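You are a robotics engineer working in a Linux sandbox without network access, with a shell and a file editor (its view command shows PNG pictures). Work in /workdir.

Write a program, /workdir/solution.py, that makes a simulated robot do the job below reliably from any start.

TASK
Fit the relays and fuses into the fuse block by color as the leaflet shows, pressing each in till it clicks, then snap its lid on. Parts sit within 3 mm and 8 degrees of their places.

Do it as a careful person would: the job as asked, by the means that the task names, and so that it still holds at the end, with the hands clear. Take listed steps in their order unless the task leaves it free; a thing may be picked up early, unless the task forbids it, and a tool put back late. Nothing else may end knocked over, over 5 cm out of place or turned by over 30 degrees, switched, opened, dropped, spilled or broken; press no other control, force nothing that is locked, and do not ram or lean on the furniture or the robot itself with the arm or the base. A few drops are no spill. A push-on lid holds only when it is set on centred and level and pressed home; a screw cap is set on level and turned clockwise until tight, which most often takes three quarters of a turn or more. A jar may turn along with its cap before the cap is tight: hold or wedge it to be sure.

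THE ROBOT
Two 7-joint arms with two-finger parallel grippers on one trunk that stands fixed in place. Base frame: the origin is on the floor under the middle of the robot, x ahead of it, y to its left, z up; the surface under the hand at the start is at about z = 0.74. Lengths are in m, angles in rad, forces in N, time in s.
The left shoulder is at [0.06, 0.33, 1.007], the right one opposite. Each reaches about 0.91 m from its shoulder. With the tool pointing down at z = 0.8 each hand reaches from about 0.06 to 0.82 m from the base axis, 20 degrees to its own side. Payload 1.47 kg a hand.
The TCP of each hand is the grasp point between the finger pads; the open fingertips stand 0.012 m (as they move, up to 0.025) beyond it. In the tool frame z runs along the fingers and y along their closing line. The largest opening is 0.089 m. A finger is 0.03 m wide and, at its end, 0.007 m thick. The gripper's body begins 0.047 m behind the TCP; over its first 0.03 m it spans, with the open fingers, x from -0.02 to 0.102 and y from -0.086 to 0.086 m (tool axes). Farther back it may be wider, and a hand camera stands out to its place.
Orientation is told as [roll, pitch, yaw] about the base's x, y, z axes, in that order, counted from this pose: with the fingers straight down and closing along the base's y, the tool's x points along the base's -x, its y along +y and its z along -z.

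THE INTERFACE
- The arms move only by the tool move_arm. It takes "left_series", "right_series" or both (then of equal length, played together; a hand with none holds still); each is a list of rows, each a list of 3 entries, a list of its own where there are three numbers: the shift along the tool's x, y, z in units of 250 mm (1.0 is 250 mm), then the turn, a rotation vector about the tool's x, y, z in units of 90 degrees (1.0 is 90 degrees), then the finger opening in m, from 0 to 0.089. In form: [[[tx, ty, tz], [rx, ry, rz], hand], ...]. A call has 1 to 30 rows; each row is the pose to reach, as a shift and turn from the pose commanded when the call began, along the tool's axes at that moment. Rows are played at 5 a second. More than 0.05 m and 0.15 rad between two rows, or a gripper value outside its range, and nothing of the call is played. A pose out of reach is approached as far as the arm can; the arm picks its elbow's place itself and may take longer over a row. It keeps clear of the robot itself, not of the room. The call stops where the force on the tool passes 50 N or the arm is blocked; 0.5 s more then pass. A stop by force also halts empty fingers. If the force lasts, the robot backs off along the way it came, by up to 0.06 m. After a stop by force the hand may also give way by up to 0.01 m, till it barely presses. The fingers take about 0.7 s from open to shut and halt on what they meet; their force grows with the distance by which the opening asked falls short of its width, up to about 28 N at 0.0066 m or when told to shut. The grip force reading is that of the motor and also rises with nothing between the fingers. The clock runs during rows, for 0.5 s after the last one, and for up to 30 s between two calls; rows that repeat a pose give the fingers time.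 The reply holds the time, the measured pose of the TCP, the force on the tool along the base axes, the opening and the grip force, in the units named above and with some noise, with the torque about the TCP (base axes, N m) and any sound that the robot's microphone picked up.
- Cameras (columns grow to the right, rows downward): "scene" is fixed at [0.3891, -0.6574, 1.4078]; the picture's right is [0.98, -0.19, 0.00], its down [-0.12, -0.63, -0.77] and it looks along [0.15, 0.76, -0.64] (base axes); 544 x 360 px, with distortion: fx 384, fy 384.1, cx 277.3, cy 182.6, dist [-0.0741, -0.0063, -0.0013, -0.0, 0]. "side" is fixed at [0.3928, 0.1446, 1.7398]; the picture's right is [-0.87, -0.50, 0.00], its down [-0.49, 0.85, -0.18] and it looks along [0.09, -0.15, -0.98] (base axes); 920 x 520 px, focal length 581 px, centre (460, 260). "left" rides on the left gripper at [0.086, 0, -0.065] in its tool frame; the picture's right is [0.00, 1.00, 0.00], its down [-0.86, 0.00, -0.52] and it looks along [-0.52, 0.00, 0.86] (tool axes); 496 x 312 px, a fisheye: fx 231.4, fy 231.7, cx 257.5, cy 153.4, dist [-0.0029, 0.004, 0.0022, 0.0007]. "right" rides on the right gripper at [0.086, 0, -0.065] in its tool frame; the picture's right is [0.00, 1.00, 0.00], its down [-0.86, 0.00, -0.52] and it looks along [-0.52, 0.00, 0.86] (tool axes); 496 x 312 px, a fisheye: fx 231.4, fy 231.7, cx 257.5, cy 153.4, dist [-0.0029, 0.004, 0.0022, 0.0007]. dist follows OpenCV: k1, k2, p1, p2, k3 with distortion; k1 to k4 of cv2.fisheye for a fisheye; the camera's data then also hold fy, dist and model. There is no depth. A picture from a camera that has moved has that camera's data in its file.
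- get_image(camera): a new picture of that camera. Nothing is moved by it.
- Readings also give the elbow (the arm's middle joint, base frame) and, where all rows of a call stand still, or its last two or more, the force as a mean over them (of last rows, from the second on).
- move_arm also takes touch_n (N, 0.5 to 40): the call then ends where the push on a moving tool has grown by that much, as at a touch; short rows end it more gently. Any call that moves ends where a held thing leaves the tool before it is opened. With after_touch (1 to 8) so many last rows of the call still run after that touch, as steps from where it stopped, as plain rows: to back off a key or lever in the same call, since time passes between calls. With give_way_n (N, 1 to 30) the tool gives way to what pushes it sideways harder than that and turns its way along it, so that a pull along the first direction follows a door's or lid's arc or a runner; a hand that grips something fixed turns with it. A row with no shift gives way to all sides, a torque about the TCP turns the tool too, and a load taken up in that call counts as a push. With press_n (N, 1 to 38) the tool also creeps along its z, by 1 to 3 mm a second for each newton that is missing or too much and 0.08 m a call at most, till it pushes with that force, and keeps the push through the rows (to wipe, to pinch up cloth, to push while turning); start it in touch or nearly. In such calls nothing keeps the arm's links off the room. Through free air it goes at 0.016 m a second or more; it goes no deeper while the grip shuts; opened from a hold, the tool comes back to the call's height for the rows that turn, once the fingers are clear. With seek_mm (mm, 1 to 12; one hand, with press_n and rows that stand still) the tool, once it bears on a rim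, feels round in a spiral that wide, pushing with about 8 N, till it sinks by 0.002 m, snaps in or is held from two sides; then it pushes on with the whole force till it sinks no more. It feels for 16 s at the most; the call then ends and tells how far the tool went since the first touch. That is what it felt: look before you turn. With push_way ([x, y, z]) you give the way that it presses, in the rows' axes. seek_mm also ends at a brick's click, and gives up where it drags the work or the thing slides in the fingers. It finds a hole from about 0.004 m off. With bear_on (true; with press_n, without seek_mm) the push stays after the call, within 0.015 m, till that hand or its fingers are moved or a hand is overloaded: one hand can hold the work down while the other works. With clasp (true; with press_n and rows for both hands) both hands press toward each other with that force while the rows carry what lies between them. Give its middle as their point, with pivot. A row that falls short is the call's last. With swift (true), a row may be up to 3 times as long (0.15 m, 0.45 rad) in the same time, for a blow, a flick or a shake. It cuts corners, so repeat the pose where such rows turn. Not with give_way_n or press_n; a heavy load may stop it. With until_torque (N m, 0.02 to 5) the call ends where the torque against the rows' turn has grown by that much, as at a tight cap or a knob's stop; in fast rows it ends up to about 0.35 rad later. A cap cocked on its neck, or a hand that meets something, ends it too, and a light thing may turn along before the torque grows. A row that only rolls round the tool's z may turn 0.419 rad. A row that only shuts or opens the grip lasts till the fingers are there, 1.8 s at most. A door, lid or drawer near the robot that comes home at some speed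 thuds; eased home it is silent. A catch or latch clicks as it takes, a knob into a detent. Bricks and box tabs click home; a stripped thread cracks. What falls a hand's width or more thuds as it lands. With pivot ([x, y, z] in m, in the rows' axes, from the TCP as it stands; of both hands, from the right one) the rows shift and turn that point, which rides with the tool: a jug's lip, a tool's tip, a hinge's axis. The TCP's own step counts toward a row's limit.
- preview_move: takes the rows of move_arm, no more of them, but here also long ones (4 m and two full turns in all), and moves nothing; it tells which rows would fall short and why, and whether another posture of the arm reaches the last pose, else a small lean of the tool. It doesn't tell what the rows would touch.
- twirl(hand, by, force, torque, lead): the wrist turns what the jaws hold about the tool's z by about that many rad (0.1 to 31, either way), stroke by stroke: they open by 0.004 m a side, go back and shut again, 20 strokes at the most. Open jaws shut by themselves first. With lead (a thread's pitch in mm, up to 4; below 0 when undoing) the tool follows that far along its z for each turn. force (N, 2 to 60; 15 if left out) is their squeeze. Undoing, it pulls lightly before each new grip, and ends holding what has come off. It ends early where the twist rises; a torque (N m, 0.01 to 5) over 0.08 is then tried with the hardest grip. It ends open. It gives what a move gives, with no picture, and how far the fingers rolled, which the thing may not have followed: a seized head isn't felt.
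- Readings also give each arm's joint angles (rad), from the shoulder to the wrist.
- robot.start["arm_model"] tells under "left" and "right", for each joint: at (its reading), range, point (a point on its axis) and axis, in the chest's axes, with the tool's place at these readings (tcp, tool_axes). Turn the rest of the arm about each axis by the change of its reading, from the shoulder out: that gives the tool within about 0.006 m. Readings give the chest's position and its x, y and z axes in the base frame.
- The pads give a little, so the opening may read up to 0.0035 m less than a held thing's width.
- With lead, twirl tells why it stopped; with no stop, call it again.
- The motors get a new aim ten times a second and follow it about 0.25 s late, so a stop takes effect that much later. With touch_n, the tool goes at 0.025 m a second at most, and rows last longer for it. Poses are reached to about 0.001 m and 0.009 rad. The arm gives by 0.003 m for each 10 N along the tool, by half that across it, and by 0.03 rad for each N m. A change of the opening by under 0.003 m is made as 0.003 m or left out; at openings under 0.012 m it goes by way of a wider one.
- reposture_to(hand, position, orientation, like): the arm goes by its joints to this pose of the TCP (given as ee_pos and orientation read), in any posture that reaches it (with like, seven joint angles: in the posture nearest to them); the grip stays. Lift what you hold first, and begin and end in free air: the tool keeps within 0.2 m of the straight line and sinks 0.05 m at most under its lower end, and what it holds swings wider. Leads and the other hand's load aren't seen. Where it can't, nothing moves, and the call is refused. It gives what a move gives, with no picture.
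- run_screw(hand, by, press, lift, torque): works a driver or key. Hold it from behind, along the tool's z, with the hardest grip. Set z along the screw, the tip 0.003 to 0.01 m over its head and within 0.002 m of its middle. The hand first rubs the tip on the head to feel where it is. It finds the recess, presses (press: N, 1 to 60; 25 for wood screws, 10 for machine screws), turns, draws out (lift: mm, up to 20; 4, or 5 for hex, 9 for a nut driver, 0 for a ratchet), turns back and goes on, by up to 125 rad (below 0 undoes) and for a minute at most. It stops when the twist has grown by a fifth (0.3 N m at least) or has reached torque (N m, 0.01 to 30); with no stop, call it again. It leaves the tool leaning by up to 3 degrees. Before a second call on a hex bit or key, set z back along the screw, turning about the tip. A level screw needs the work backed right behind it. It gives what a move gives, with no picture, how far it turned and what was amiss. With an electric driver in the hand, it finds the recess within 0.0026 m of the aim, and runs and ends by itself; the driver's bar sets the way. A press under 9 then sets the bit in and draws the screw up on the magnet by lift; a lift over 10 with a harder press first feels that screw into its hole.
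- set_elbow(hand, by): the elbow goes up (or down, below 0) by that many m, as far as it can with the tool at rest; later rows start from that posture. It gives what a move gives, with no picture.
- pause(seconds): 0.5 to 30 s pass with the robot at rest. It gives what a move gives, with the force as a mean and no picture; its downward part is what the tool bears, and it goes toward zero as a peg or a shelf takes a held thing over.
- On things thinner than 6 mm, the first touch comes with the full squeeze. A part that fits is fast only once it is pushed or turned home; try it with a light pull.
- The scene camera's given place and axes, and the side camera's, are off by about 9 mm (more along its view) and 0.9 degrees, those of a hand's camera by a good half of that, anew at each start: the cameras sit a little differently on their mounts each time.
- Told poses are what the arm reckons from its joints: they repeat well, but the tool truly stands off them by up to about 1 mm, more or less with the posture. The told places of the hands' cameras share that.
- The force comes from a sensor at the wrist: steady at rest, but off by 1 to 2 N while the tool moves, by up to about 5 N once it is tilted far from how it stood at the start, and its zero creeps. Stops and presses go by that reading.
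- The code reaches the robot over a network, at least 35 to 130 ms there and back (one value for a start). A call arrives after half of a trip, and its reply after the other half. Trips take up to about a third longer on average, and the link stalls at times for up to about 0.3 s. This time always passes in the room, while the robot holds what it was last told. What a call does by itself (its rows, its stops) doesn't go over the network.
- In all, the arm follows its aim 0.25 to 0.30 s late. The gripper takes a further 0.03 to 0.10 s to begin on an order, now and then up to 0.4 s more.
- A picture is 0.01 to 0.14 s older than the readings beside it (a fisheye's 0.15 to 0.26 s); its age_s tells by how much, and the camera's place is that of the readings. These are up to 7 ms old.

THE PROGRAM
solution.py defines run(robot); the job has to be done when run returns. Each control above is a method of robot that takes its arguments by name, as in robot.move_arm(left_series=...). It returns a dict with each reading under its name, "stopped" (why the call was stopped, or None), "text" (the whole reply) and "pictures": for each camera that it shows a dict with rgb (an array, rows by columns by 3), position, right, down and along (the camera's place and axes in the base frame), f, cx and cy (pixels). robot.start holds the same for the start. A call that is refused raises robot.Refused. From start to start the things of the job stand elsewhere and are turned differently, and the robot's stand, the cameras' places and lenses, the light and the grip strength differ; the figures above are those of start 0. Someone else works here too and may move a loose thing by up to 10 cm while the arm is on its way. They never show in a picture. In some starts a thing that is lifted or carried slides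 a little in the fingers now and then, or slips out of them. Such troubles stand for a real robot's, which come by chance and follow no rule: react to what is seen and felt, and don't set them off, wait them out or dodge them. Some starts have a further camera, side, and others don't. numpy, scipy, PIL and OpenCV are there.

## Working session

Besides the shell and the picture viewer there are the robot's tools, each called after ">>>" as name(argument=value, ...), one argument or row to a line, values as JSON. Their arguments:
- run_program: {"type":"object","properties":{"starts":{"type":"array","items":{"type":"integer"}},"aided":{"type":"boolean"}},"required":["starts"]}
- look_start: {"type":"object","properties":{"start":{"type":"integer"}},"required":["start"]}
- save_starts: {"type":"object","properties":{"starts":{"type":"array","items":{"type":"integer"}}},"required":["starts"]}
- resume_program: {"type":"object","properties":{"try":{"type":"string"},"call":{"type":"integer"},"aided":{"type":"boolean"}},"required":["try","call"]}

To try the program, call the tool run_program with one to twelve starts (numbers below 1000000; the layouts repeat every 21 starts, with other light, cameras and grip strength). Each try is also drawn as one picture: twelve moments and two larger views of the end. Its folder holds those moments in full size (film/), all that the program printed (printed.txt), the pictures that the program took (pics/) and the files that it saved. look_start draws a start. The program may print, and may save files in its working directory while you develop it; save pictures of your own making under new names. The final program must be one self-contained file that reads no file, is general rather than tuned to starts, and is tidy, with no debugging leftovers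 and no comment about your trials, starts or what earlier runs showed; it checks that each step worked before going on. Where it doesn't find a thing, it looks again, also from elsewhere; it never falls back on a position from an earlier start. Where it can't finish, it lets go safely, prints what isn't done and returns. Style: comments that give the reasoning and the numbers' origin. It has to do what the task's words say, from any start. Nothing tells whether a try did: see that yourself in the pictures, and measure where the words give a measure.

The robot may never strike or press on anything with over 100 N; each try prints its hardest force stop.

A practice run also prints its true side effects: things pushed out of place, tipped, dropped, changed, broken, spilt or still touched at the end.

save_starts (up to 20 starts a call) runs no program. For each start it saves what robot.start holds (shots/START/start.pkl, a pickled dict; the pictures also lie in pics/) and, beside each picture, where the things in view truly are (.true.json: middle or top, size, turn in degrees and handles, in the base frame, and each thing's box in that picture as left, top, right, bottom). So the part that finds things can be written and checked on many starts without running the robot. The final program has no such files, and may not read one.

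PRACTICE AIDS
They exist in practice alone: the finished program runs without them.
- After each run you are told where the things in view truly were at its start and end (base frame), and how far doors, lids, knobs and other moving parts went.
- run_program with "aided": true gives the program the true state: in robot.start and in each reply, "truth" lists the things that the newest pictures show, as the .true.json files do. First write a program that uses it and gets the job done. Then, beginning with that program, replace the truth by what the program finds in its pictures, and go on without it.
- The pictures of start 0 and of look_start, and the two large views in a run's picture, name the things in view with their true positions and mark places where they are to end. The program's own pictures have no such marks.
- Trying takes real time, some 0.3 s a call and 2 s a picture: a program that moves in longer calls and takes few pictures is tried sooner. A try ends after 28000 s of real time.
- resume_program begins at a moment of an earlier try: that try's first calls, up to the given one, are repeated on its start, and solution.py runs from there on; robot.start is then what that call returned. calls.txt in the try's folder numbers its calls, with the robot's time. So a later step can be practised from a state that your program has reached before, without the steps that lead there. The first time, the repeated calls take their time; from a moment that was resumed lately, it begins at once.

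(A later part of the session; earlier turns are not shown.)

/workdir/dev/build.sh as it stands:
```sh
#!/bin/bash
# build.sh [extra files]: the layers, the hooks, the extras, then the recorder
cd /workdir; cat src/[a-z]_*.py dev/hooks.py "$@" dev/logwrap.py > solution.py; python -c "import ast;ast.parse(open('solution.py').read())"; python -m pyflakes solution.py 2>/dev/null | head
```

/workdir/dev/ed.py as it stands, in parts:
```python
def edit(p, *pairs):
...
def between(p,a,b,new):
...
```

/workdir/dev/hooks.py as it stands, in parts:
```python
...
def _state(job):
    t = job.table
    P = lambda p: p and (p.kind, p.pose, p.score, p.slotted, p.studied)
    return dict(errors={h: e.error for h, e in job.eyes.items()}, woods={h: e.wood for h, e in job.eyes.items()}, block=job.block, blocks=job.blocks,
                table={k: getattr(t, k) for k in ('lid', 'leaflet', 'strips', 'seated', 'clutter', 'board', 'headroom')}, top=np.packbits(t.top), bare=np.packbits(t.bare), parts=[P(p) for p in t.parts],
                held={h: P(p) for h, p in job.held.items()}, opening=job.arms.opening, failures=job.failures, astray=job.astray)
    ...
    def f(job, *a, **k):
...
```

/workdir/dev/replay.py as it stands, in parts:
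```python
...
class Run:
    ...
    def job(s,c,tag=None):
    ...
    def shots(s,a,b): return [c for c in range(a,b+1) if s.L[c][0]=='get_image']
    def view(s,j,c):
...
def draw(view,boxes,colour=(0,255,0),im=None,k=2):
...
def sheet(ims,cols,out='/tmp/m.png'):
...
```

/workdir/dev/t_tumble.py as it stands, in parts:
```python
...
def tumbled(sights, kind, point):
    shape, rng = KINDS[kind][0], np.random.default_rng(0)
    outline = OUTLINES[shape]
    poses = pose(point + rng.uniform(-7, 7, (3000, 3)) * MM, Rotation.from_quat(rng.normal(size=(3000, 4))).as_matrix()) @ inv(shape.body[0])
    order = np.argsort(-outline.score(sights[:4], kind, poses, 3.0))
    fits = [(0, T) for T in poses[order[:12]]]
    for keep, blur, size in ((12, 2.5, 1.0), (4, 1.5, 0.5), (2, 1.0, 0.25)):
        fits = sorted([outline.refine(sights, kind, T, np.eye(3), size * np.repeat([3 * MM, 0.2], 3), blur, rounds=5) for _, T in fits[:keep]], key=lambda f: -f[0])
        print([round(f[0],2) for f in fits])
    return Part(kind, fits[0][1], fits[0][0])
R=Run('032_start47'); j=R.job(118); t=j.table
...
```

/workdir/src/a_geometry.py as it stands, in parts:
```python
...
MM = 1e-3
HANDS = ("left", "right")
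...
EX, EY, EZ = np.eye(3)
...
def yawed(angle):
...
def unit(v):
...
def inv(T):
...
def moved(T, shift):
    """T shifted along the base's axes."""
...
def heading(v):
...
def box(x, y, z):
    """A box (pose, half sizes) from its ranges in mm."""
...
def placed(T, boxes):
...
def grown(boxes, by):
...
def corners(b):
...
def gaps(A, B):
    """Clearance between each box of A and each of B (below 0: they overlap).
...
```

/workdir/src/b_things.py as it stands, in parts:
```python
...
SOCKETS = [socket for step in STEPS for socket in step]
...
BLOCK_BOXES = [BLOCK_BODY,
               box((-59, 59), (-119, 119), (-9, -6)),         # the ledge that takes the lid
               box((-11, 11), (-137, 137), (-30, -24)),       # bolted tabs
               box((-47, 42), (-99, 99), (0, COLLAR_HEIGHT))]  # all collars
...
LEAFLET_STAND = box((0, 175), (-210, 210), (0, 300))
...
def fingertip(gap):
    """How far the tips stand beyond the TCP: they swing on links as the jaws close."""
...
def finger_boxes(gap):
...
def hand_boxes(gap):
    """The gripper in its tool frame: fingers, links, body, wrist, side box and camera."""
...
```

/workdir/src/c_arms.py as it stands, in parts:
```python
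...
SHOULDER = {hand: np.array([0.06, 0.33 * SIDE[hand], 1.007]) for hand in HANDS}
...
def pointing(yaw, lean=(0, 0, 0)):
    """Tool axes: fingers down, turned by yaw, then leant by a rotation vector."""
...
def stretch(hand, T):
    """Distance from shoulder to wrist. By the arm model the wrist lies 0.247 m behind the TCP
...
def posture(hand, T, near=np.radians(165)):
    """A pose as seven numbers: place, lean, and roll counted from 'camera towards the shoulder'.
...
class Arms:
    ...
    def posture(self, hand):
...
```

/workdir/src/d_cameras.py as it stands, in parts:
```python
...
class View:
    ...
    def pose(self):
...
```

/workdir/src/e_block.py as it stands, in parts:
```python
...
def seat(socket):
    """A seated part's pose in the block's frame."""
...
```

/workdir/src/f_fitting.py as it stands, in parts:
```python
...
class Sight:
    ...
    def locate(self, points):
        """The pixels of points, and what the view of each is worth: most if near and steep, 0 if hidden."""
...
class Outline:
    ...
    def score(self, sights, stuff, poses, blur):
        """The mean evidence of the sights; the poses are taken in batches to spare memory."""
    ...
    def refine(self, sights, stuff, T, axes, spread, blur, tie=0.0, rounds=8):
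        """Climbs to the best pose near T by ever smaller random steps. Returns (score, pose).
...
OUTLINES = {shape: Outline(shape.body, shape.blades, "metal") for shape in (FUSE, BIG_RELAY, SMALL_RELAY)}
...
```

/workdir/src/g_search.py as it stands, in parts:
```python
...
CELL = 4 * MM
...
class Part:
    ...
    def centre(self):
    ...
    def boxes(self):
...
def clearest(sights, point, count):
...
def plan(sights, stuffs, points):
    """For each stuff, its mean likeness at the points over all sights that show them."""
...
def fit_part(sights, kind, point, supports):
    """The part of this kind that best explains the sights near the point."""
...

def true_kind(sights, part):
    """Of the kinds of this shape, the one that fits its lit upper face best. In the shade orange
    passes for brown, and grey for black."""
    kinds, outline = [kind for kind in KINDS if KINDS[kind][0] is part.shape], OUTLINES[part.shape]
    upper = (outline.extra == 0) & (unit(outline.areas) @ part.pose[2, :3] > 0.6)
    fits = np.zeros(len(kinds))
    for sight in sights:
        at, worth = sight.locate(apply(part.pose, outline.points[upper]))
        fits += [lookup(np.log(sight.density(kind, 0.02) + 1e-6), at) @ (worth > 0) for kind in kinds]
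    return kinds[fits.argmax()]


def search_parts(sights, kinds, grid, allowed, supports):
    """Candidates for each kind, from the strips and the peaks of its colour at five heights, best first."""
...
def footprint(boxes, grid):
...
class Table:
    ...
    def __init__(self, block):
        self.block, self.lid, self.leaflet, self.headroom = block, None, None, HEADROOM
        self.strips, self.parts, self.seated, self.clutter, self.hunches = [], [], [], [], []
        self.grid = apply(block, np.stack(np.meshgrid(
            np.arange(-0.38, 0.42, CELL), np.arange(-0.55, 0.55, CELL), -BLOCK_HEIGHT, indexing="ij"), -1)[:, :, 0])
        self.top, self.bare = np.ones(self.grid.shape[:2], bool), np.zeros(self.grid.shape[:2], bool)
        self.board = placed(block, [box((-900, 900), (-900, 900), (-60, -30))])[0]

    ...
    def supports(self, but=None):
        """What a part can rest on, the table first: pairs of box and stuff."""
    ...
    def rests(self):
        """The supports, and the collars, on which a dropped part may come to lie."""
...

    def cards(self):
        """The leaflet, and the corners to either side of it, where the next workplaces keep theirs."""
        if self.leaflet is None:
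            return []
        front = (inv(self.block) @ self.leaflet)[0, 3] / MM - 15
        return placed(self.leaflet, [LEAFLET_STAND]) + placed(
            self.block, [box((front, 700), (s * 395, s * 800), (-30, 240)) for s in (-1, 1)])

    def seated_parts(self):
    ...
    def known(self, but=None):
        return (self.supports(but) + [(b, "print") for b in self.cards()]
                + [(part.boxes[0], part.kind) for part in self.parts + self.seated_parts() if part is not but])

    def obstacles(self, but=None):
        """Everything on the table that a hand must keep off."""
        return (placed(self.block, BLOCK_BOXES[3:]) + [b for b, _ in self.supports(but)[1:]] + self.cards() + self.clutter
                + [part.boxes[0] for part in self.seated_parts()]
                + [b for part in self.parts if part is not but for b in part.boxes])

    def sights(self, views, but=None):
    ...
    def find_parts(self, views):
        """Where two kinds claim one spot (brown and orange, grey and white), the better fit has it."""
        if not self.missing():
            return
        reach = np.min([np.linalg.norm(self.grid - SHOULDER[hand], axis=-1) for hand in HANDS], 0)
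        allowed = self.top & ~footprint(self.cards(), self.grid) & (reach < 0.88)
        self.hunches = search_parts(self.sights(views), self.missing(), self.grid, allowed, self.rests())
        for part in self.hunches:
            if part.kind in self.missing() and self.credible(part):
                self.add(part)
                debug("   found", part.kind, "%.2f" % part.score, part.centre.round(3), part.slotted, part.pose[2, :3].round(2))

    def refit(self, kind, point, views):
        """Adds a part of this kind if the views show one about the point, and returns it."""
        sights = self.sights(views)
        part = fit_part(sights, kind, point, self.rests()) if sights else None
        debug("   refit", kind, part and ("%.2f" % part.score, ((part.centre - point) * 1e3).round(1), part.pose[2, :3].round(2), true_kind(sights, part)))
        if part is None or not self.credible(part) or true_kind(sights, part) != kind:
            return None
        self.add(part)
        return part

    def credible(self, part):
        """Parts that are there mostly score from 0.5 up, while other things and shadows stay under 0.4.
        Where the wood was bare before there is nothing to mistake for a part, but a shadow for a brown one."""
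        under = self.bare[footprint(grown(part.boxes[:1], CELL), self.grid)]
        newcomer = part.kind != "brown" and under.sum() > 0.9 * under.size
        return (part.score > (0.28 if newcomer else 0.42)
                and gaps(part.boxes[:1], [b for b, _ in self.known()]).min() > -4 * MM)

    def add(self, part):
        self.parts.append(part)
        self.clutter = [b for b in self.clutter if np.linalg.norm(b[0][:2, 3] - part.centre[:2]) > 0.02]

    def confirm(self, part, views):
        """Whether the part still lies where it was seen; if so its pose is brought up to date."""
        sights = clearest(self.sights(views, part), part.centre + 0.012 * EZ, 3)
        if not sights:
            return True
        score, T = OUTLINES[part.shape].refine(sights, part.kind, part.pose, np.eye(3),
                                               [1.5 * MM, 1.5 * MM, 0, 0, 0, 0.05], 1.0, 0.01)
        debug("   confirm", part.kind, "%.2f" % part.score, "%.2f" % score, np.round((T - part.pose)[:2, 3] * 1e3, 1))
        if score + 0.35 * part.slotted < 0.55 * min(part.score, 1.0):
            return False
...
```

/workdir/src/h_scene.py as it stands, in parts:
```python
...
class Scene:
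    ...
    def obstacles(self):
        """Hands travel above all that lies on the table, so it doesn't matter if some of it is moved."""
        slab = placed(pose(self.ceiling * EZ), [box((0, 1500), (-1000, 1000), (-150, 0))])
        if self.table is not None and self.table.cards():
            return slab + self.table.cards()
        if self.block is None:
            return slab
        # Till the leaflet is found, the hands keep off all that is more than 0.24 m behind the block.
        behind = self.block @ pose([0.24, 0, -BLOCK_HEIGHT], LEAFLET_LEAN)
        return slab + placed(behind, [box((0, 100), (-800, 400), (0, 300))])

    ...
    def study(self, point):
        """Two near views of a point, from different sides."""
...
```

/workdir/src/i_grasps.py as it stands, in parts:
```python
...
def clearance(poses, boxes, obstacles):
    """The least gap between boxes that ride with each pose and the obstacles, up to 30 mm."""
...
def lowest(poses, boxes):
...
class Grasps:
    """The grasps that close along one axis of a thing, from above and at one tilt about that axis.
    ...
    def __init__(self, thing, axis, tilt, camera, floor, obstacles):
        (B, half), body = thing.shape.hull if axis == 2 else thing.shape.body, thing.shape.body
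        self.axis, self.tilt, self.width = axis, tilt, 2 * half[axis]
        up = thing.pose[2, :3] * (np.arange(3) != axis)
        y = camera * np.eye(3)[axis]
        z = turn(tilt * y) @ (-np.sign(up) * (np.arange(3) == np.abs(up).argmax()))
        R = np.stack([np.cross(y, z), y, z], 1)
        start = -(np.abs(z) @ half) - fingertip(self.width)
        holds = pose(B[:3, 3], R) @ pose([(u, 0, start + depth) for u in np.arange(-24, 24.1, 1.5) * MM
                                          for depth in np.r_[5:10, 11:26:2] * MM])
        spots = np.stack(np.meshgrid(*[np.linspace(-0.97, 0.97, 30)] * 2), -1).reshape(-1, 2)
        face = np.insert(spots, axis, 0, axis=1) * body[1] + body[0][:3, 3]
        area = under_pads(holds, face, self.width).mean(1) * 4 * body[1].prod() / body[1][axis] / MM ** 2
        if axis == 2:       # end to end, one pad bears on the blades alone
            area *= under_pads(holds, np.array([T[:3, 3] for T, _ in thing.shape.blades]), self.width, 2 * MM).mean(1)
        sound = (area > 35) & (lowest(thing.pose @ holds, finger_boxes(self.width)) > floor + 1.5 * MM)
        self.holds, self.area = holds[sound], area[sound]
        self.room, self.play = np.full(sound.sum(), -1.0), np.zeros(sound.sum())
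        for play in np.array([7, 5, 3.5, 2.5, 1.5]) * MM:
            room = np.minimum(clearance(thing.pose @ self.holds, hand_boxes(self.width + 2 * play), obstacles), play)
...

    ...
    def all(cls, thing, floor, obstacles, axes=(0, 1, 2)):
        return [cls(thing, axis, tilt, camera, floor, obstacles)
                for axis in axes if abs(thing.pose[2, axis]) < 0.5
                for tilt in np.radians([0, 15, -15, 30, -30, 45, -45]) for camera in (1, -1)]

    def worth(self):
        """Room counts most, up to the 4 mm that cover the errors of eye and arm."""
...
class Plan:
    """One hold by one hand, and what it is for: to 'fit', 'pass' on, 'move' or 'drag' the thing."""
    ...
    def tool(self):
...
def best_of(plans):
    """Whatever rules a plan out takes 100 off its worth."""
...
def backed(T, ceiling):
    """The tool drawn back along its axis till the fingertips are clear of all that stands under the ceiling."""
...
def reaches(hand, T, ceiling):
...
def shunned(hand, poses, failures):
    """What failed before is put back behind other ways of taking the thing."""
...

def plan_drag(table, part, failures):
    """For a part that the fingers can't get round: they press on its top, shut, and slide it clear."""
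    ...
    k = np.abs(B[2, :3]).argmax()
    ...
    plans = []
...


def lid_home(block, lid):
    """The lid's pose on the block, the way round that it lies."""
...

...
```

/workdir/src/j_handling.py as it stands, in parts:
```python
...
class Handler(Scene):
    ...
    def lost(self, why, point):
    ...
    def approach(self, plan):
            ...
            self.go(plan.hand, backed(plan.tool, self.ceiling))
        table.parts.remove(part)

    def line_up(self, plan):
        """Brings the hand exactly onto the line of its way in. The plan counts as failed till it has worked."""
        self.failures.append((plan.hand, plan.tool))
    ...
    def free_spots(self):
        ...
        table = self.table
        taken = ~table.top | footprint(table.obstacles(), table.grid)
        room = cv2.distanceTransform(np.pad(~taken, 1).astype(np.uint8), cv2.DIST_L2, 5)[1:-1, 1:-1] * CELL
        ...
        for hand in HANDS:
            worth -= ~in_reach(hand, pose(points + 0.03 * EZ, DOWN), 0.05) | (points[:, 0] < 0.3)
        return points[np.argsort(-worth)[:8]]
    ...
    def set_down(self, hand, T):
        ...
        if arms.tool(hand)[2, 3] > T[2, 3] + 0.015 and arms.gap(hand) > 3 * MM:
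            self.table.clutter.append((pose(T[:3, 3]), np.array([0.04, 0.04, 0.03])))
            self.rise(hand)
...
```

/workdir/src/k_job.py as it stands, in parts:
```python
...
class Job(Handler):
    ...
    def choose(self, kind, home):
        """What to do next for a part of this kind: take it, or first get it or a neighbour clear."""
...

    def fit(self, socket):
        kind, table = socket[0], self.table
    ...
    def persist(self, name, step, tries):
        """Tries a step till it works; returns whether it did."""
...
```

```bash
cd /workdir/dev; export OMP_NUM_THREADS=1 OPENBLAS_NUM_THREADS=1; python - <<'E'
src=open('t_tumble.py').read()
exec(src[:src.index("ims=[]")].replace("        print([round(f[0],2) for f in fits])\n",""))
sh=R.shots(171,400)
for k in range(0,16,2):
    views=[R.view(j,c) for c in sh[k:k+2]]
    S=t.sights(views)
    g=t.grid+0.02*EZ; w=S[0].locate(g)[1]*S[1].locate(g)[1]*np.all([np.linalg.norm(v.pose[:3,3]-g,axis=-1)<.19 for v in views],0)
    L=gaussian_filter(plan(S,['grey'],g)[0],1.5)*(w>0); i=np.unravel_index(L.argmax(),L.shape)
    p0=fit_part(S,'grey',g[i],t.rests()); p=tumbled(S,'grey',p0.centre)
    print(sh[k],'%.2f'%p0.score,p0.centre,'%.2f'%p.score,p.centre,true_kind(S,p),(gaps(p.boxes,[b for b,_ in t.rests()]).min()*1e3).round(1))
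ims=[]
for n,c in (('032_start52',391),('032_start57',458)):
    R=Run(n); j=R.job(c); t=j.table
    print(t.block[:3,3],t.lid[:3,3],t.leaflet[:3,3],[(p.kind,p.centre.round(3),np.degrees(heading(p.pose[:,2])).round()) for p in t.parts if p.centre[0]>.75])
    k='purple' if '52' in n else 'blue'; p=[p for p in t.parts if p.kind==k][0]
    vs=[R.view(j,c) for c in R.shots(1,110)]
    S=clearest(t.sights(vs),p.centre+.02*EZ,3)
    ims+=[draw(s.view,p.boxes,k=1) for s in S]
sheet(ims,3)
E
```

```text
173 0.30 [ 0.6798 -0.2755  0.7696] 0.19 [ 0.678  -0.2801  0.7634] grey -11.2
181 -1.00 [ 0.1589 -0.6198  0.7726] 0.00 [ 0.1602 -0.6213  0.7655] black 12.5
187 -1.00 [ 0.1589 -0.6198  0.7726] 0.00 [ 0.1602 -0.6213  0.7655] black 12.5
193 -1.00 [ 0.1589 -0.6198  0.7726] 0.00 [ 0.1602 -0.6213  0.7655] black 12.5
201 0.19 [ 0.5792 -0.5577  0.7526] 0.26 [ 0.5784 -0.5591  0.7512] grey -6.1
207 0.18 [ 0.5809 -0.558   0.7541] 0.28 [ 0.5787 -0.5593  0.7514] grey -15.0
214 0.36 [ 0.6508 -0.2749  0.7696] 0.19 [ 0.6533 -0.2768  0.7677] black -14.4
220 0.28 [ 0.6983 -0.2721  0.7696] 0.20 [ 0.6987 -0.2672  0.7652] grey -14.8
[0.5399 0.0802 0.7698] [0.6914 0.1003 0.7398] [0.7904 0.101  0.7398] [('blue', array([0.751, 0.336, 0.744]), np.float64(76.0)), ('purple', array([ 0.83 , -0.183,  0.748]), np.float64(-32.0))]
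[ 0.5904 -0.1197  0.7695] [ 0.743  -0.1485  0.7395] [ 0.847  -0.1061  0.7395] [('blue', array([0.805, 0.112, 0.744]), np.float64(51.0))]
```

View /tmp/m.png

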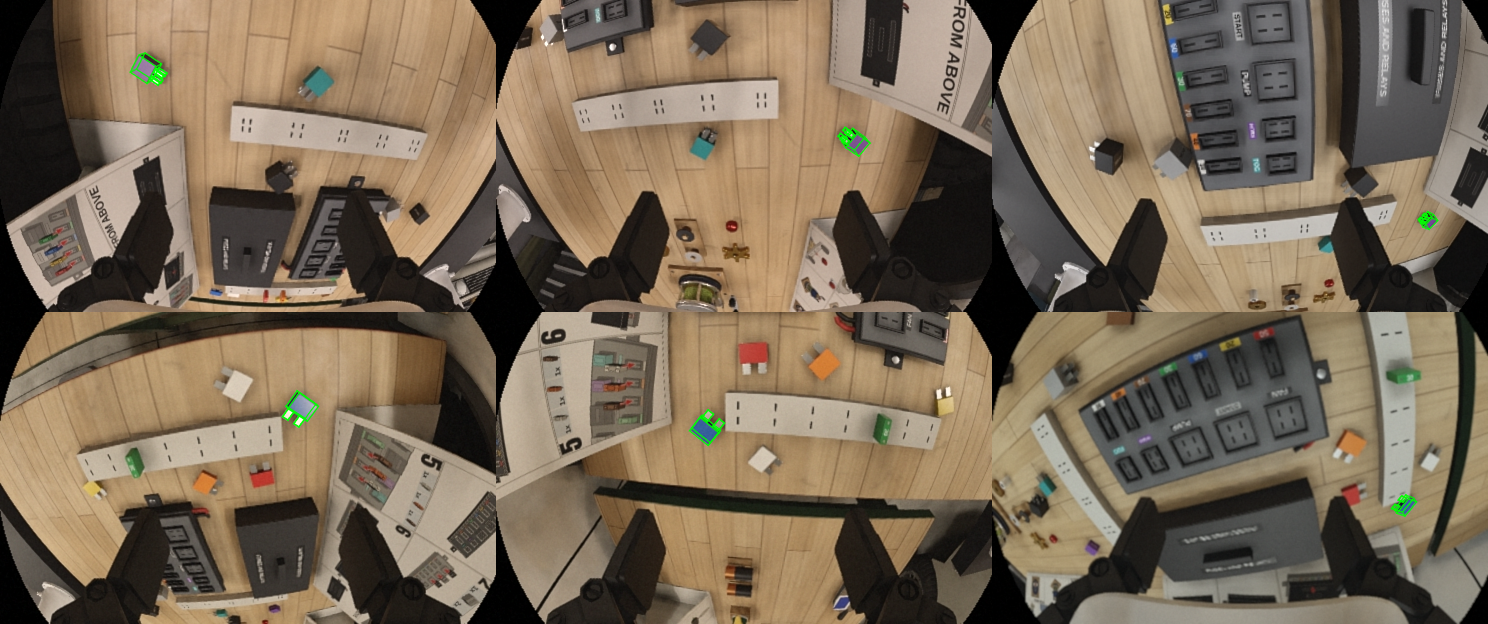

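```bash
cd /workdir/dev; export OMP_NUM_THREADS=1 OPENBLAS_NUM_THREADS=1; python - <<'E'
from replay import *
for n,c,k in (('032_start52',391,'purple'),('032_start57',458,'blue')):
    R=Run(n); j=R.job(c); t=j.table; p=[p for p in t.parts if p.kind==k][0]
    hand='right' if k=='purple' else 'left'
    print(k)
    for axis in (0,2):
      for tilt in (-60,-52,-45,-37,-30,-22,-15,0,15,22,30,37,45,52,60):
        for cam in (1,-1):
            g=Grasps(p,axis,np.radians(tilt),cam,t.height,t.obstacles(p))
            if not len(g.holds): continue
            T=p.pose@g.holds; s=np.maximum(stretch(hand,T),stretch(hand,backed(T,t.ceiling))); w=g.worth(); b=w.argmax()
            if s.min()<.66: print(axis,tilt,cam,'room %.1f area %.0f stretch %.3f min %.3f'%(g.room[b]*1e3,g.area[b],s[b],s.min()), 'ok' if ((s<.641)&(w>0)).any() else '')
E
```

```text
purple
0 -60 1 room -27.7 area 220 stretch 0.590 min 0.577 
0 -52 1 room -27.7 area 204 stretch 0.593 min 0.582 
0 -45 1 room -16.3 area 39 stretch 0.596 min 0.589 
0 -37 1 room -5.1 area 36 stretch 0.622 min 0.600 
0 -30 1 room -2.1 area 40 stretch 0.637 min 0.613 
0 -22 1 room 1.5 area 65 stretch 0.656 min 0.628 
0 -15 1 room 4.7 area 47 stretch 0.677 min 0.645 
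0 15 -1 room 4.7 area 47 stretch 0.677 min 0.645 
0 22 -1 room 1.5 area 65 stretch 0.656 min 0.628 
0 30 -1 room -2.1 area 40 stretch 0.637 min 0.613 
0 37 -1 room -5.1 area 36 stretch 0.622 min 0.600 
0 45 -1 room -8.4 area 49 stretch 0.608 min 0.589 
0 52 -1 room -10.7 area 44 stretch 0.598 min 0.582 
0 60 -1 room -10.1 area 38 stretch 0.578 min 0.577 
2 -60 -1 room -20.0 area 104 stretch 0.593 min 0.590 
2 -52 -1 room -20.0 area 90 stretch 0.597 min 0.593 
2 -45 -1 room -20.0 area 91 stretch 0.605 min 0.600 
2 -37 -1 room -20.0 area 91 stretch 0.615 min 0.611 
2 -30 -1 room -20.0 area 100 stretch 0.627 min 0.624 
2 -22 -1 room -13.8 area 40 stretch 0.649 min 0.638 
2 -15 -1 room 7.0 area 128 stretch 0.663 min 0.653 
2 15 1 room -6.4 area 38 stretch 0.653 min 0.653 
2 22 1 room -13.8 area 40 stretch 0.649 min 0.638 
2 30 1 room -20.0 area 100 stretch 0.627 min 0.624 
2 37 1 room -20.0 area 91 stretch 0.615 min 0.611 
2 45 1 room -20.0 area 91 stretch 0.605 min 0.600 
2 52 1 room -20.0 area 90 stretch 0.597 min 0.593 
2 60 1 room -20.0 area 104 stretch 0.593 min 0.590 
blue
0 -60 1 room -15.8 area 39 stretch 0.653 min 0.653 
0 -52 1 room -11.3 area 43 stretch 0.652 min 0.651 
0 -45 1 room -5.0 area 44 stretch 0.653 min 0.652 
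0 -37 1 room 7.0 area 50 stretch 0.657 min 0.655 
0 -30 1 room 7.0 area 63 stretch 0.662 min 0.660 
0 30 -1 room 7.0 area 63 stretch 0.662 min 0.660 
0 37 -1 room 7.0 area 54 stretch 0.658 min 0.655 
0 45 -1 room 7.0 area 54 stretch 0.654 min 0.652 
0 52 -1 room 7.0 area 45 stretch 0.654 min 0.651 
0 60 -1 room 2.3 area 39 stretch 0.654 min 0.653 
2 -15 1 room -4.2 area 50 stretch 0.640 min 0.640 
2 15 -1 room -4.2 area 50 stretch 0.640 min 0.640 
```

```bash
cd /workdir/dev; export OMP_NUM_THREADS=1 OPENBLAS_NUM_THREADS=1; cp -r ../src ../src_032; python - <<'E'
from ed import *
edit('g_search.py',
('''def true_kind(sights, part):''','''def tumbled(sights, part):
    """A part that has fallen on other things may lie any way up, even with a corner in a socket.
    So much freedom always fits a little better, for which 0.08 is taken off the score."""
    outline, rng = OUTLINES[part.shape], np.random.default_rng(0)
    poses = pose(part.centre + rng.uniform(-7, 7, (3000, 3)) * MM,
                 Rotation.from_quat(rng.normal(size=(3000, 4))).as_matrix()) @ inv(part.shape.body[0])
    fits = sorted(zip(outline.score(sights, part.kind, poses, 3.0), poses), key=lambda fit: -fit[0])
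    for keep, blur, size in ((12, 2.5, 1.0), (4, 1.5, 0.5), (2, 1.0, 0.25)):
        spread = size * np.repeat([3 * MM, 0.2], 3)
        fits = sorted((outline.refine(sights, part.kind, T, np.eye(3), spread, blur, rounds=5)
                       for _, T in fits[:keep]), key=lambda fit: -fit[0])
    return Part(part.kind, fits[0][1], fits[0][0] - 0.08)


def true_kind(sights, part):'''),
('''        self.strips, self.parts, self.seated, self.clutter, self.hunches = [], [], [], [], []
''','''        self.strips, self.parts, self.seated, self.clutter, self.hunches = [], [], [], [], []
        self.bumps = []     # boxes round the spots where a hand met something unseen
'''),
('''    def cards(self):
        """The leaflet, and the corners to either side of it, where the next workplaces keep theirs."""
        if self.leaflet is None:
            return []
        front = (inv(self.block) @ self.leaflet)[0, 3] / MM - 15
        return placed(self.leaflet, [LEAFLET_STAND]) + placed(
            self.block, [box((front, 700), (s * 395, s * 800), (-30, 240)) for s in (-1, 1)])
''','''    def tall(self):
        """The leaflet, and the next workplaces: they have fixtures from half a metre to either
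        side, and their own leaflets in the far corners."""
        if self.leaflet is None:
            return []
        front = (inv(self.block) @ self.leaflet)[0, 3] / MM - 15
        return placed(self.leaflet, [LEAFLET_STAND]) + placed(
            self.block, [box(x, (s * y, s * 800), (-30, z))
                         for x, y, z in (((front, 700), 395, 240), ((-400, 700), 500, 130)) for s in (-1, 1)])
'''),
('[(b, "print") for b in self.cards()]','[(b, "print") for b in self.tall()]'),
('''        return (placed(self.block, BLOCK_BOXES[3:]) + [b for b, _ in self.supports(but)[1:]] + self.cards() + self.clutter
                + [part.boxes[0] for part in self.seated_parts()]''','''        return (placed(self.block, BLOCK_BOXES[3:]) + [b for b, _ in self.supports(but)[1:]]
                + self.tall() + self.clutter + [part.boxes[0] for part in self.seated_parts()]'''),
('~footprint(self.cards(), self.grid)','~footprint(self.tall(), self.grid)'),
)
between('g_search.py','    def refit(self','    def add(self','''    def refit(self, kind, point, views):
        """Adds a part of this kind if the views show one about the point, and returns it.
        While the fit is less than good, the search widens: to 35 mm round, then to any way up."""
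        sights, rests = self.sights(views), self.rests()
        if not sights:
            return None
        fits = [fit_part(sights, kind, point, rests)]
        if fits[0].score < 0.8:
            near = np.linalg.norm((self.grid - point)[..., :2], axis=-1) < 0.035
            fits += [part for part in search_parts(sights, [kind], self.grid, near, rests)
                     if np.linalg.norm((part.centre - point)[:2]) < 0.045]
        best = max(fits, key=lambda part: part.score)
        if 0.1 < best.score < 0.8 and len(sights) > 1 and gaps(best.boxes, self.obstacles()).min() < 8 * MM:
            fits.append(tumbled(sights, best))
        debug("   refit", kind, [("%.2f" % p.score, ((p.centre - point) * 1e3).round().tolist(), p.pose[2, :3].round(2).tolist()) for p in sorted(fits, key=lambda p: -p.score)[:2]])
        for part in sorted(fits, key=lambda part: -part.score):
            if self.credible(part) and true_kind(sights, part) == kind:
                self.add(part)
                return part
        return None

    def credible(self, part):
        """Parts that are there mostly score from 0.5 up, while other things and shadows stay under 0.4.
        Where the wood was bare before there is nothing to mistake for a part, but a shadow for a brown one.
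        Nor can it be inside another thing, though it may dip into the block's sockets."""
        under = self.bare[footprint(grown(part.boxes[:1], CELL), self.grid)]
        newcomer = part.kind != "brown" and under.sum() > 0.9 * under.size
        return part.score > (0.28 if newcomer else 0.42) and all(
            gaps(part.boxes[:1], [b]).min() > (-10 if stuff == "dark" else -4) * MM for b, stuff in self.known())

''')
edit('h_scene.py',('''        if self.table is not None and self.table.cards():
            return slab + self.table.cards()''','''        if self.table is not None and self.table.tall():
            return slab + self.table.tall()'''))
edit('i_grasps.py',
('''lowest(thing.pose @ holds, finger_boxes(self.width)) > floor + 1.5 * MM)''','''lowest(thing.pose @ holds, hand_boxes(self.width)) > floor + 1.5 * MM)'''),
('if abs(thing.pose[2, axis]) < 0.5','if abs(thing.pose[2, axis]) < 0.6'),
('np.radians([0, 15, -15, 30, -30, 45, -45])','np.radians([0, 15, -15, 22, -22, 30, -30, 45, -45])'),
)
between('i_grasps.py','def plan_drag(','def lid_home(','''def drags(table, part):
    """Shifts that gain a part room, or bring it nearer the 0.7 m that an upright hand reaches.
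    Returns pairs of gain and shift, the best first."""
    shifts = np.array([length * yawed(angle)[:, 0] for length in (0.02, 0.035, 0.05)
                       for angle in np.radians(np.arange(0, 360, 15))])
    steps = np.linspace(0, 1, 8)[:, None, None] * shifts
    room = gaps(placed(pose(steps), part.boxes), table.obstacles(part)).min(2)
    # On its way the part may come no nearer to anything that it all but touches.
    free = (room >= np.minimum(room[0], 2 * MM) - 0.3 * MM).all((0, 2))
    free &= gaps(placed(pose(1.5 * shifts), part.boxes[:1]), [table.board])[:, 0, 0] < 8 * MM
    far = np.min([np.linalg.norm((part.centre + steps - SHOULDER[hand])[..., :2], axis=-1) for hand in HANDS], 0)
    ease = np.minimum(room.min(2), 0.016) - 0.5 * np.maximum(far - 0.7, 0)
    gain = ease[-1] - ease[0] - 0.1 * np.linalg.norm(shifts, axis=1)
    return [(gain[n], shifts[n]) for n in np.argsort(-gain) if free[n] and gain[n] > 0]


def touching(point, R):
    """Tool poses with the axes R in which the shut fingers rest their lowest edge on a point."""
    tips = corners(box((-15, 15), (-6.5, 6.5), (0, 0)))[::2] + fingertip(0) * EZ
    weight = np.exp(-(R[:, 2] @ tips.T) / (0.5 * MM))
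    return pose(point, R) @ pose(-(weight @ tips) / weight.sum(1, keepdims=True))


def plan_drag(table, part, failures):
    """For a part that the fingers can't get round: they press on its top, shut, and slide it."""
    obstacles, (B, half), plans = table.obstacles(part) + [table.board], part.boxes[0], []
    k = np.abs(B[2, :3]).argmax()
    top = B[:3, 3] + np.sign(B[2, k]) * half[k] * B[:3, k]
    for (gain, shift), hand, lean in itertools.product(drags(table, part)[:8], HANDS, (0, 0.2, 0.35, 0.5, 0.65)):
        out = unit(np.cross(top - SHOULDER[hand], EZ))
        tools = touching(top, np.array([pointing(yaw, lean * out) for yaw in np.radians(np.arange(0, 360, 15))]))
        path = np.array([moved(tools, share * shift) for share in np.linspace(0, 1, 5)])
        clear = clearance(path.reshape(-1, 4, 4), hand_boxes(0), obstacles).reshape(len(path), -1).min(0)
        worth = (np.minimum(clear / MM, 4) / 4 + gain / 0.01 - 2 * lean - 1 - 100 * (clear < 1 * MM)
                 - 100 * ~reaches(hand, path, table.ceiling).all(0) - shunned(hand, tools, failures)
                 - 0.1 * np.abs(posture(hand, tools)[:, 6] - np.pi))
        best = worth.argmax()
        plans.append(Plan(part, inv(part.pose) @ tools[best], hand, "drag", worth[best], clear[best], shift=shift))
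    return best_of(plans)


''')
edit('j_handling.py',
('footprint(table.obstacles(), table.grid)','footprint(table.obstacles() + table.bumps, table.grid)'),
('(points[:, 0] < 0.3)','(points[:, 0] < 0.33)'),
('self.table.clutter.append((pose(T[:3, 3])','self.table.bumps.append((pose(T[:3, 3])'),
)
edit('k_job.py',
('''                table.parts.remove(part)
                (table.refit(part.kind, part.centre, self.study(part.centre)) or part).studied = True
                continue
''','''                self.scrutinise(part)
                continue
'''),
('''    def fit(self, socket):''','''    def scrutinise(self, part):
        """A closer look at a part that is hard to get at or was hard to make out."""
        table, views = self.table, self.study(part.centre)
        table.parts.remove(part)
        better = table.refit(part.kind, part.centre, views)
        if better is None and not table.confirm(part, views):
            raise self.lost("it is not where it was", part.centre)
        if better is None:
            table.add(part)
        (better or part).studied = True

    def fit(self, socket):'''))
E
sed -i "s/'clutter', 'board', 'headroom')/'clutter', 'board', 'headroom', 'bumps')/" hooks.py
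python - <<'E'
from replay import *
debug=print
for n,c,k in (('032_start52',391,'purple'),('032_start57',458,'blue')):
    R=Run(n); j=R.job(c); t=j.table; p=[p for p in t.parts if p.kind==k][0]
    for it in range(4):
        t0=time.time(); pl=j.choose(k,j.block@seat([s for s in SOCKETS if s[0]==k][0]))
        print(k,p.centre,pl and (pl.use,pl.hand,round(pl.worth,1),round(pl.room*1e3,1),pl.shift,pl.tool[:3,2]),time.time()-t0)
        if not pl or pl.use!='drag': break
        p.pose=moved(p.pose,pl.shift)
R=Run('032_start47'); j=R.job(118); t=j.table
t0=time.time(); p=t.refit('grey',np.array([.558,.011,.79]),[R.view(j,c) for c in (187,190)]); print(p.centre,time.time()-t0)
pl=j.choose('grey',j.block@seat(SOCKETS[0])); print(pl and (pl.use,pl.hand,round(pl.worth,1),round(pl.room*1e3,1),pl.shift,pl.tool[:3,:3]))
E
```

```text
purple [ 0.8301 -0.183   0.7478] ('drag', 'right', np.float64(1.3), np.float64(12.6), array([-0.0483, -0.0129,  0.    ]), array([ 0.3368,  0.0643, -0.9394])) 1.9877216815948486
purple [ 0.7818 -0.196   0.7478] ('move', 'right', np.float64(4.7), np.float64(7.0), None, array([ 0.2189, -0.1381, -0.9659])) 1.2033205032348633
blue [0.8048 0.1121 0.744 ] ('drag', 'left', np.float64(1.2), np.float64(9.0), array([-0.0091,  0.0338,  0.    ]), array([ 0.3291, -0.0963, -0.9394])) 1.6189546585083008
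blue [0.7958 0.1459 0.744 ] ('move', 'left', np.float64(3.4), np.float64(7.0), None, array([ 0.3148,  0.3884, -0.866 ])) 0.8281304836273193
[0.56   0.01   0.7863] 5.163060903549194
('pass', 'right', np.float64(7.3), np.float64(4.8), None, array([[-0.2569,  0.8485,  0.4627],
       [ 0.7599, -0.1185,  0.6392],
       [ 0.5972,  0.5158, -0.6143]]))
```

```bash
cd /workdir; cat > /tmp/body.py <<'E'
def go_on(job):
    print('RESULT', job.persist('grey', lambda: job.fit(SOCKETS[0]), 4))
E
python dev/resume.py 032_start47 118 /tmp/body.py; python dev/resume.py 032_start47 | cut -c1-200
```

```text
state of call 118 fit
[(102, 'recover'), (102, 'fit'), (116, 'insert'), (118, 'recover'), (118, 'fit'), (223, 'recover'), (223, 'fit'), (317, 'recover'), (317, 'fit'), (467, 'recover'), (467, 'fit'), (557, 'recover'), (557
```

>>> resume_program(
  try="032_start47",
  call=118,
  aided=true,
)

```text
start 47: the program ran to its end; ended at 451 s after 134 calls; force stops 0; side effects: none; picture: runs/033_start47/film.png
truly, at the start (base frame, m): red fuse middle [0.683, 0.201, 0.744], turned 137.0 degrees; yellow fuse middle [0.404, 0.099, 0.744], turned 85.0 degrees; blue fuse middle [0.756, 0.093, 0.744], turned -132.0 degrees; green fuse middle [0.447, -0.04, 0.744], turned 35.0 degrees; brown fuse middle [0.409, 0.169, 0.744], turned 162.0 degrees; orange fuse middle [0.546, 0.21, 0.744], turned 88.0 degrees; white fuse middle [0.788, 0.18, 0.744], turned 93.0 degrees; black relay middle [0.651, -0.275, 0.764], turned 0.0 degrees; grey relay middle [0.535, -0.275, 0.764], turned 0.0 degrees; black relay middle [0.396, -0.11, 0.754], turned 23.0 degrees; purple relay middle [0.739, -0.222, 0.748], turned 54.0 degrees; teal relay middle [0.599, -0.222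, 0.748], turned 49.0 degrees; fuse block lid middle [0.669, -0.063, 0.767], turned -90.0 degrees; spacer sleeve middle [0.503, -0.49, 0.751], turned -90.0 degrees; carbon drag washer middle [0.58, -0.493, 0.761], turned -90.0 degrees
truly, at the end (base frame, m): red fuse middle [0.683, 0.201, 0.744], turned 137.0 degrees; yellow fuse middle [0.404, 0.099, 0.744], turned 85.0 degrees; blue fuse middle [0.756, 0.093, 0.744], turned -132.0 degrees; green fuse middle [0.447, -0.04, 0.744], turned 35.0 degrees; brown fuse middle [0.409, 0.169, 0.744], turned 162.0 degrees; orange fuse middle [0.546, 0.21, 0.744], turned 88.0 degrees; white fuse middle [0.788, 0.18, 0.744], turned 93.0 degrees; black relay middle [0.651, -0.275, 0.764], turned 0.0 degrees; grey relay middle [0.565, -0.034, 0.777], turned 90.0 degrees; black relay middle [0.396, -0.11, 0.754], turned 23.0 degrees; purple relay middle [0.739, -0.222, 0.748], turned 54.0 degrees; teal relay middle [0.599, -0.222, 0.748], turned 49.0 degrees; fuse block lid middle [0.669, -0.063, 0.767], turned -90.0 degrees; spacer sleeve middle [0.503, -0.49, 0.751], turned -90.0 degrees; main gear middle [0.503, -0.565, 0.744], turned -90.0 degrees; fuse block leaflet middle [0.885, -0.07, 0.873], turned -90.0 degrees
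 134 RESULT True
```

```bash
cd /workdir; cut -c1-150 runs/033_start47/debug.txt | grep -v "press\|confirm" | head -30; dev/build.sh; df -h /workdir | tail -1
```

```text
  61    refit grey [('0.31', [-0.0, 0.0, 0.0], [0.0, 0.0, 1.0]), ('0.31', [-0.0, 0.0, 0.0], [0.0, 0.0, 1.0])]
  68    refit grey [('0.65', [-3.0, -4.0, -3.0], [-0.61, 0.53, -0.58]), ('0.47', [-3.0, -4.0, -3.0], [0.26, 0.74, 0.62])]
  68 grey pass right room 5.0 worth 7.3 t 331.3
  74    refit grey [('0.69', [0.0, -0.0, 0.0], [-0.62, 0.51, -0.59]), ('0.26', [0.0, -1.0, -2.0], [0.0, 1.0, 0.0])]
  74 grey pass right room 5.0 worth 7.3 t 345.1
  90    take right pass short 0.8 [-0.8  0.2  0.3]
  92    gap 28.1 of 28.0 [-0.7  0.   0.4]
 101       ~truth before err(tool) [-0.7  0.1  0.2] tilt 47 vs 48 yaw -179.0
 101    measure right 0.29 [-0.4 -0.   0.3] 0.3 deg
 101       ~truth after  err(tool) [-1.1  0.1  0.5] tilt 47 vs 48 yaw -179.0
 106    taker short 0.7 at 36.0 [-0.7 -0.1  2. ]
 107    gap 28.1 of 28.0 [-0.3  0.   2.3] [-0.6  0.5 -0.2]
 113       ~truth before err(tool) [ 1.3 -0.6 -1.3] tilt 47 vs 48 yaw -179.0
 113    measure left 0.10 [-1.7 -0.   0.9] 1.1 deg
 113       ~truth after  err(tool) [ 1.3 -0.6 -1.3] tilt 47 vs 48 yaw -179.0
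 121       ~truth at socket err(tool) [ 2.1  0.7 -1.5] tilt 0 vs 1 yaw 90.0
 126    heard: snap
 134 RESULT True
/dev/vda        252G  5.1G   77G   7% /
```

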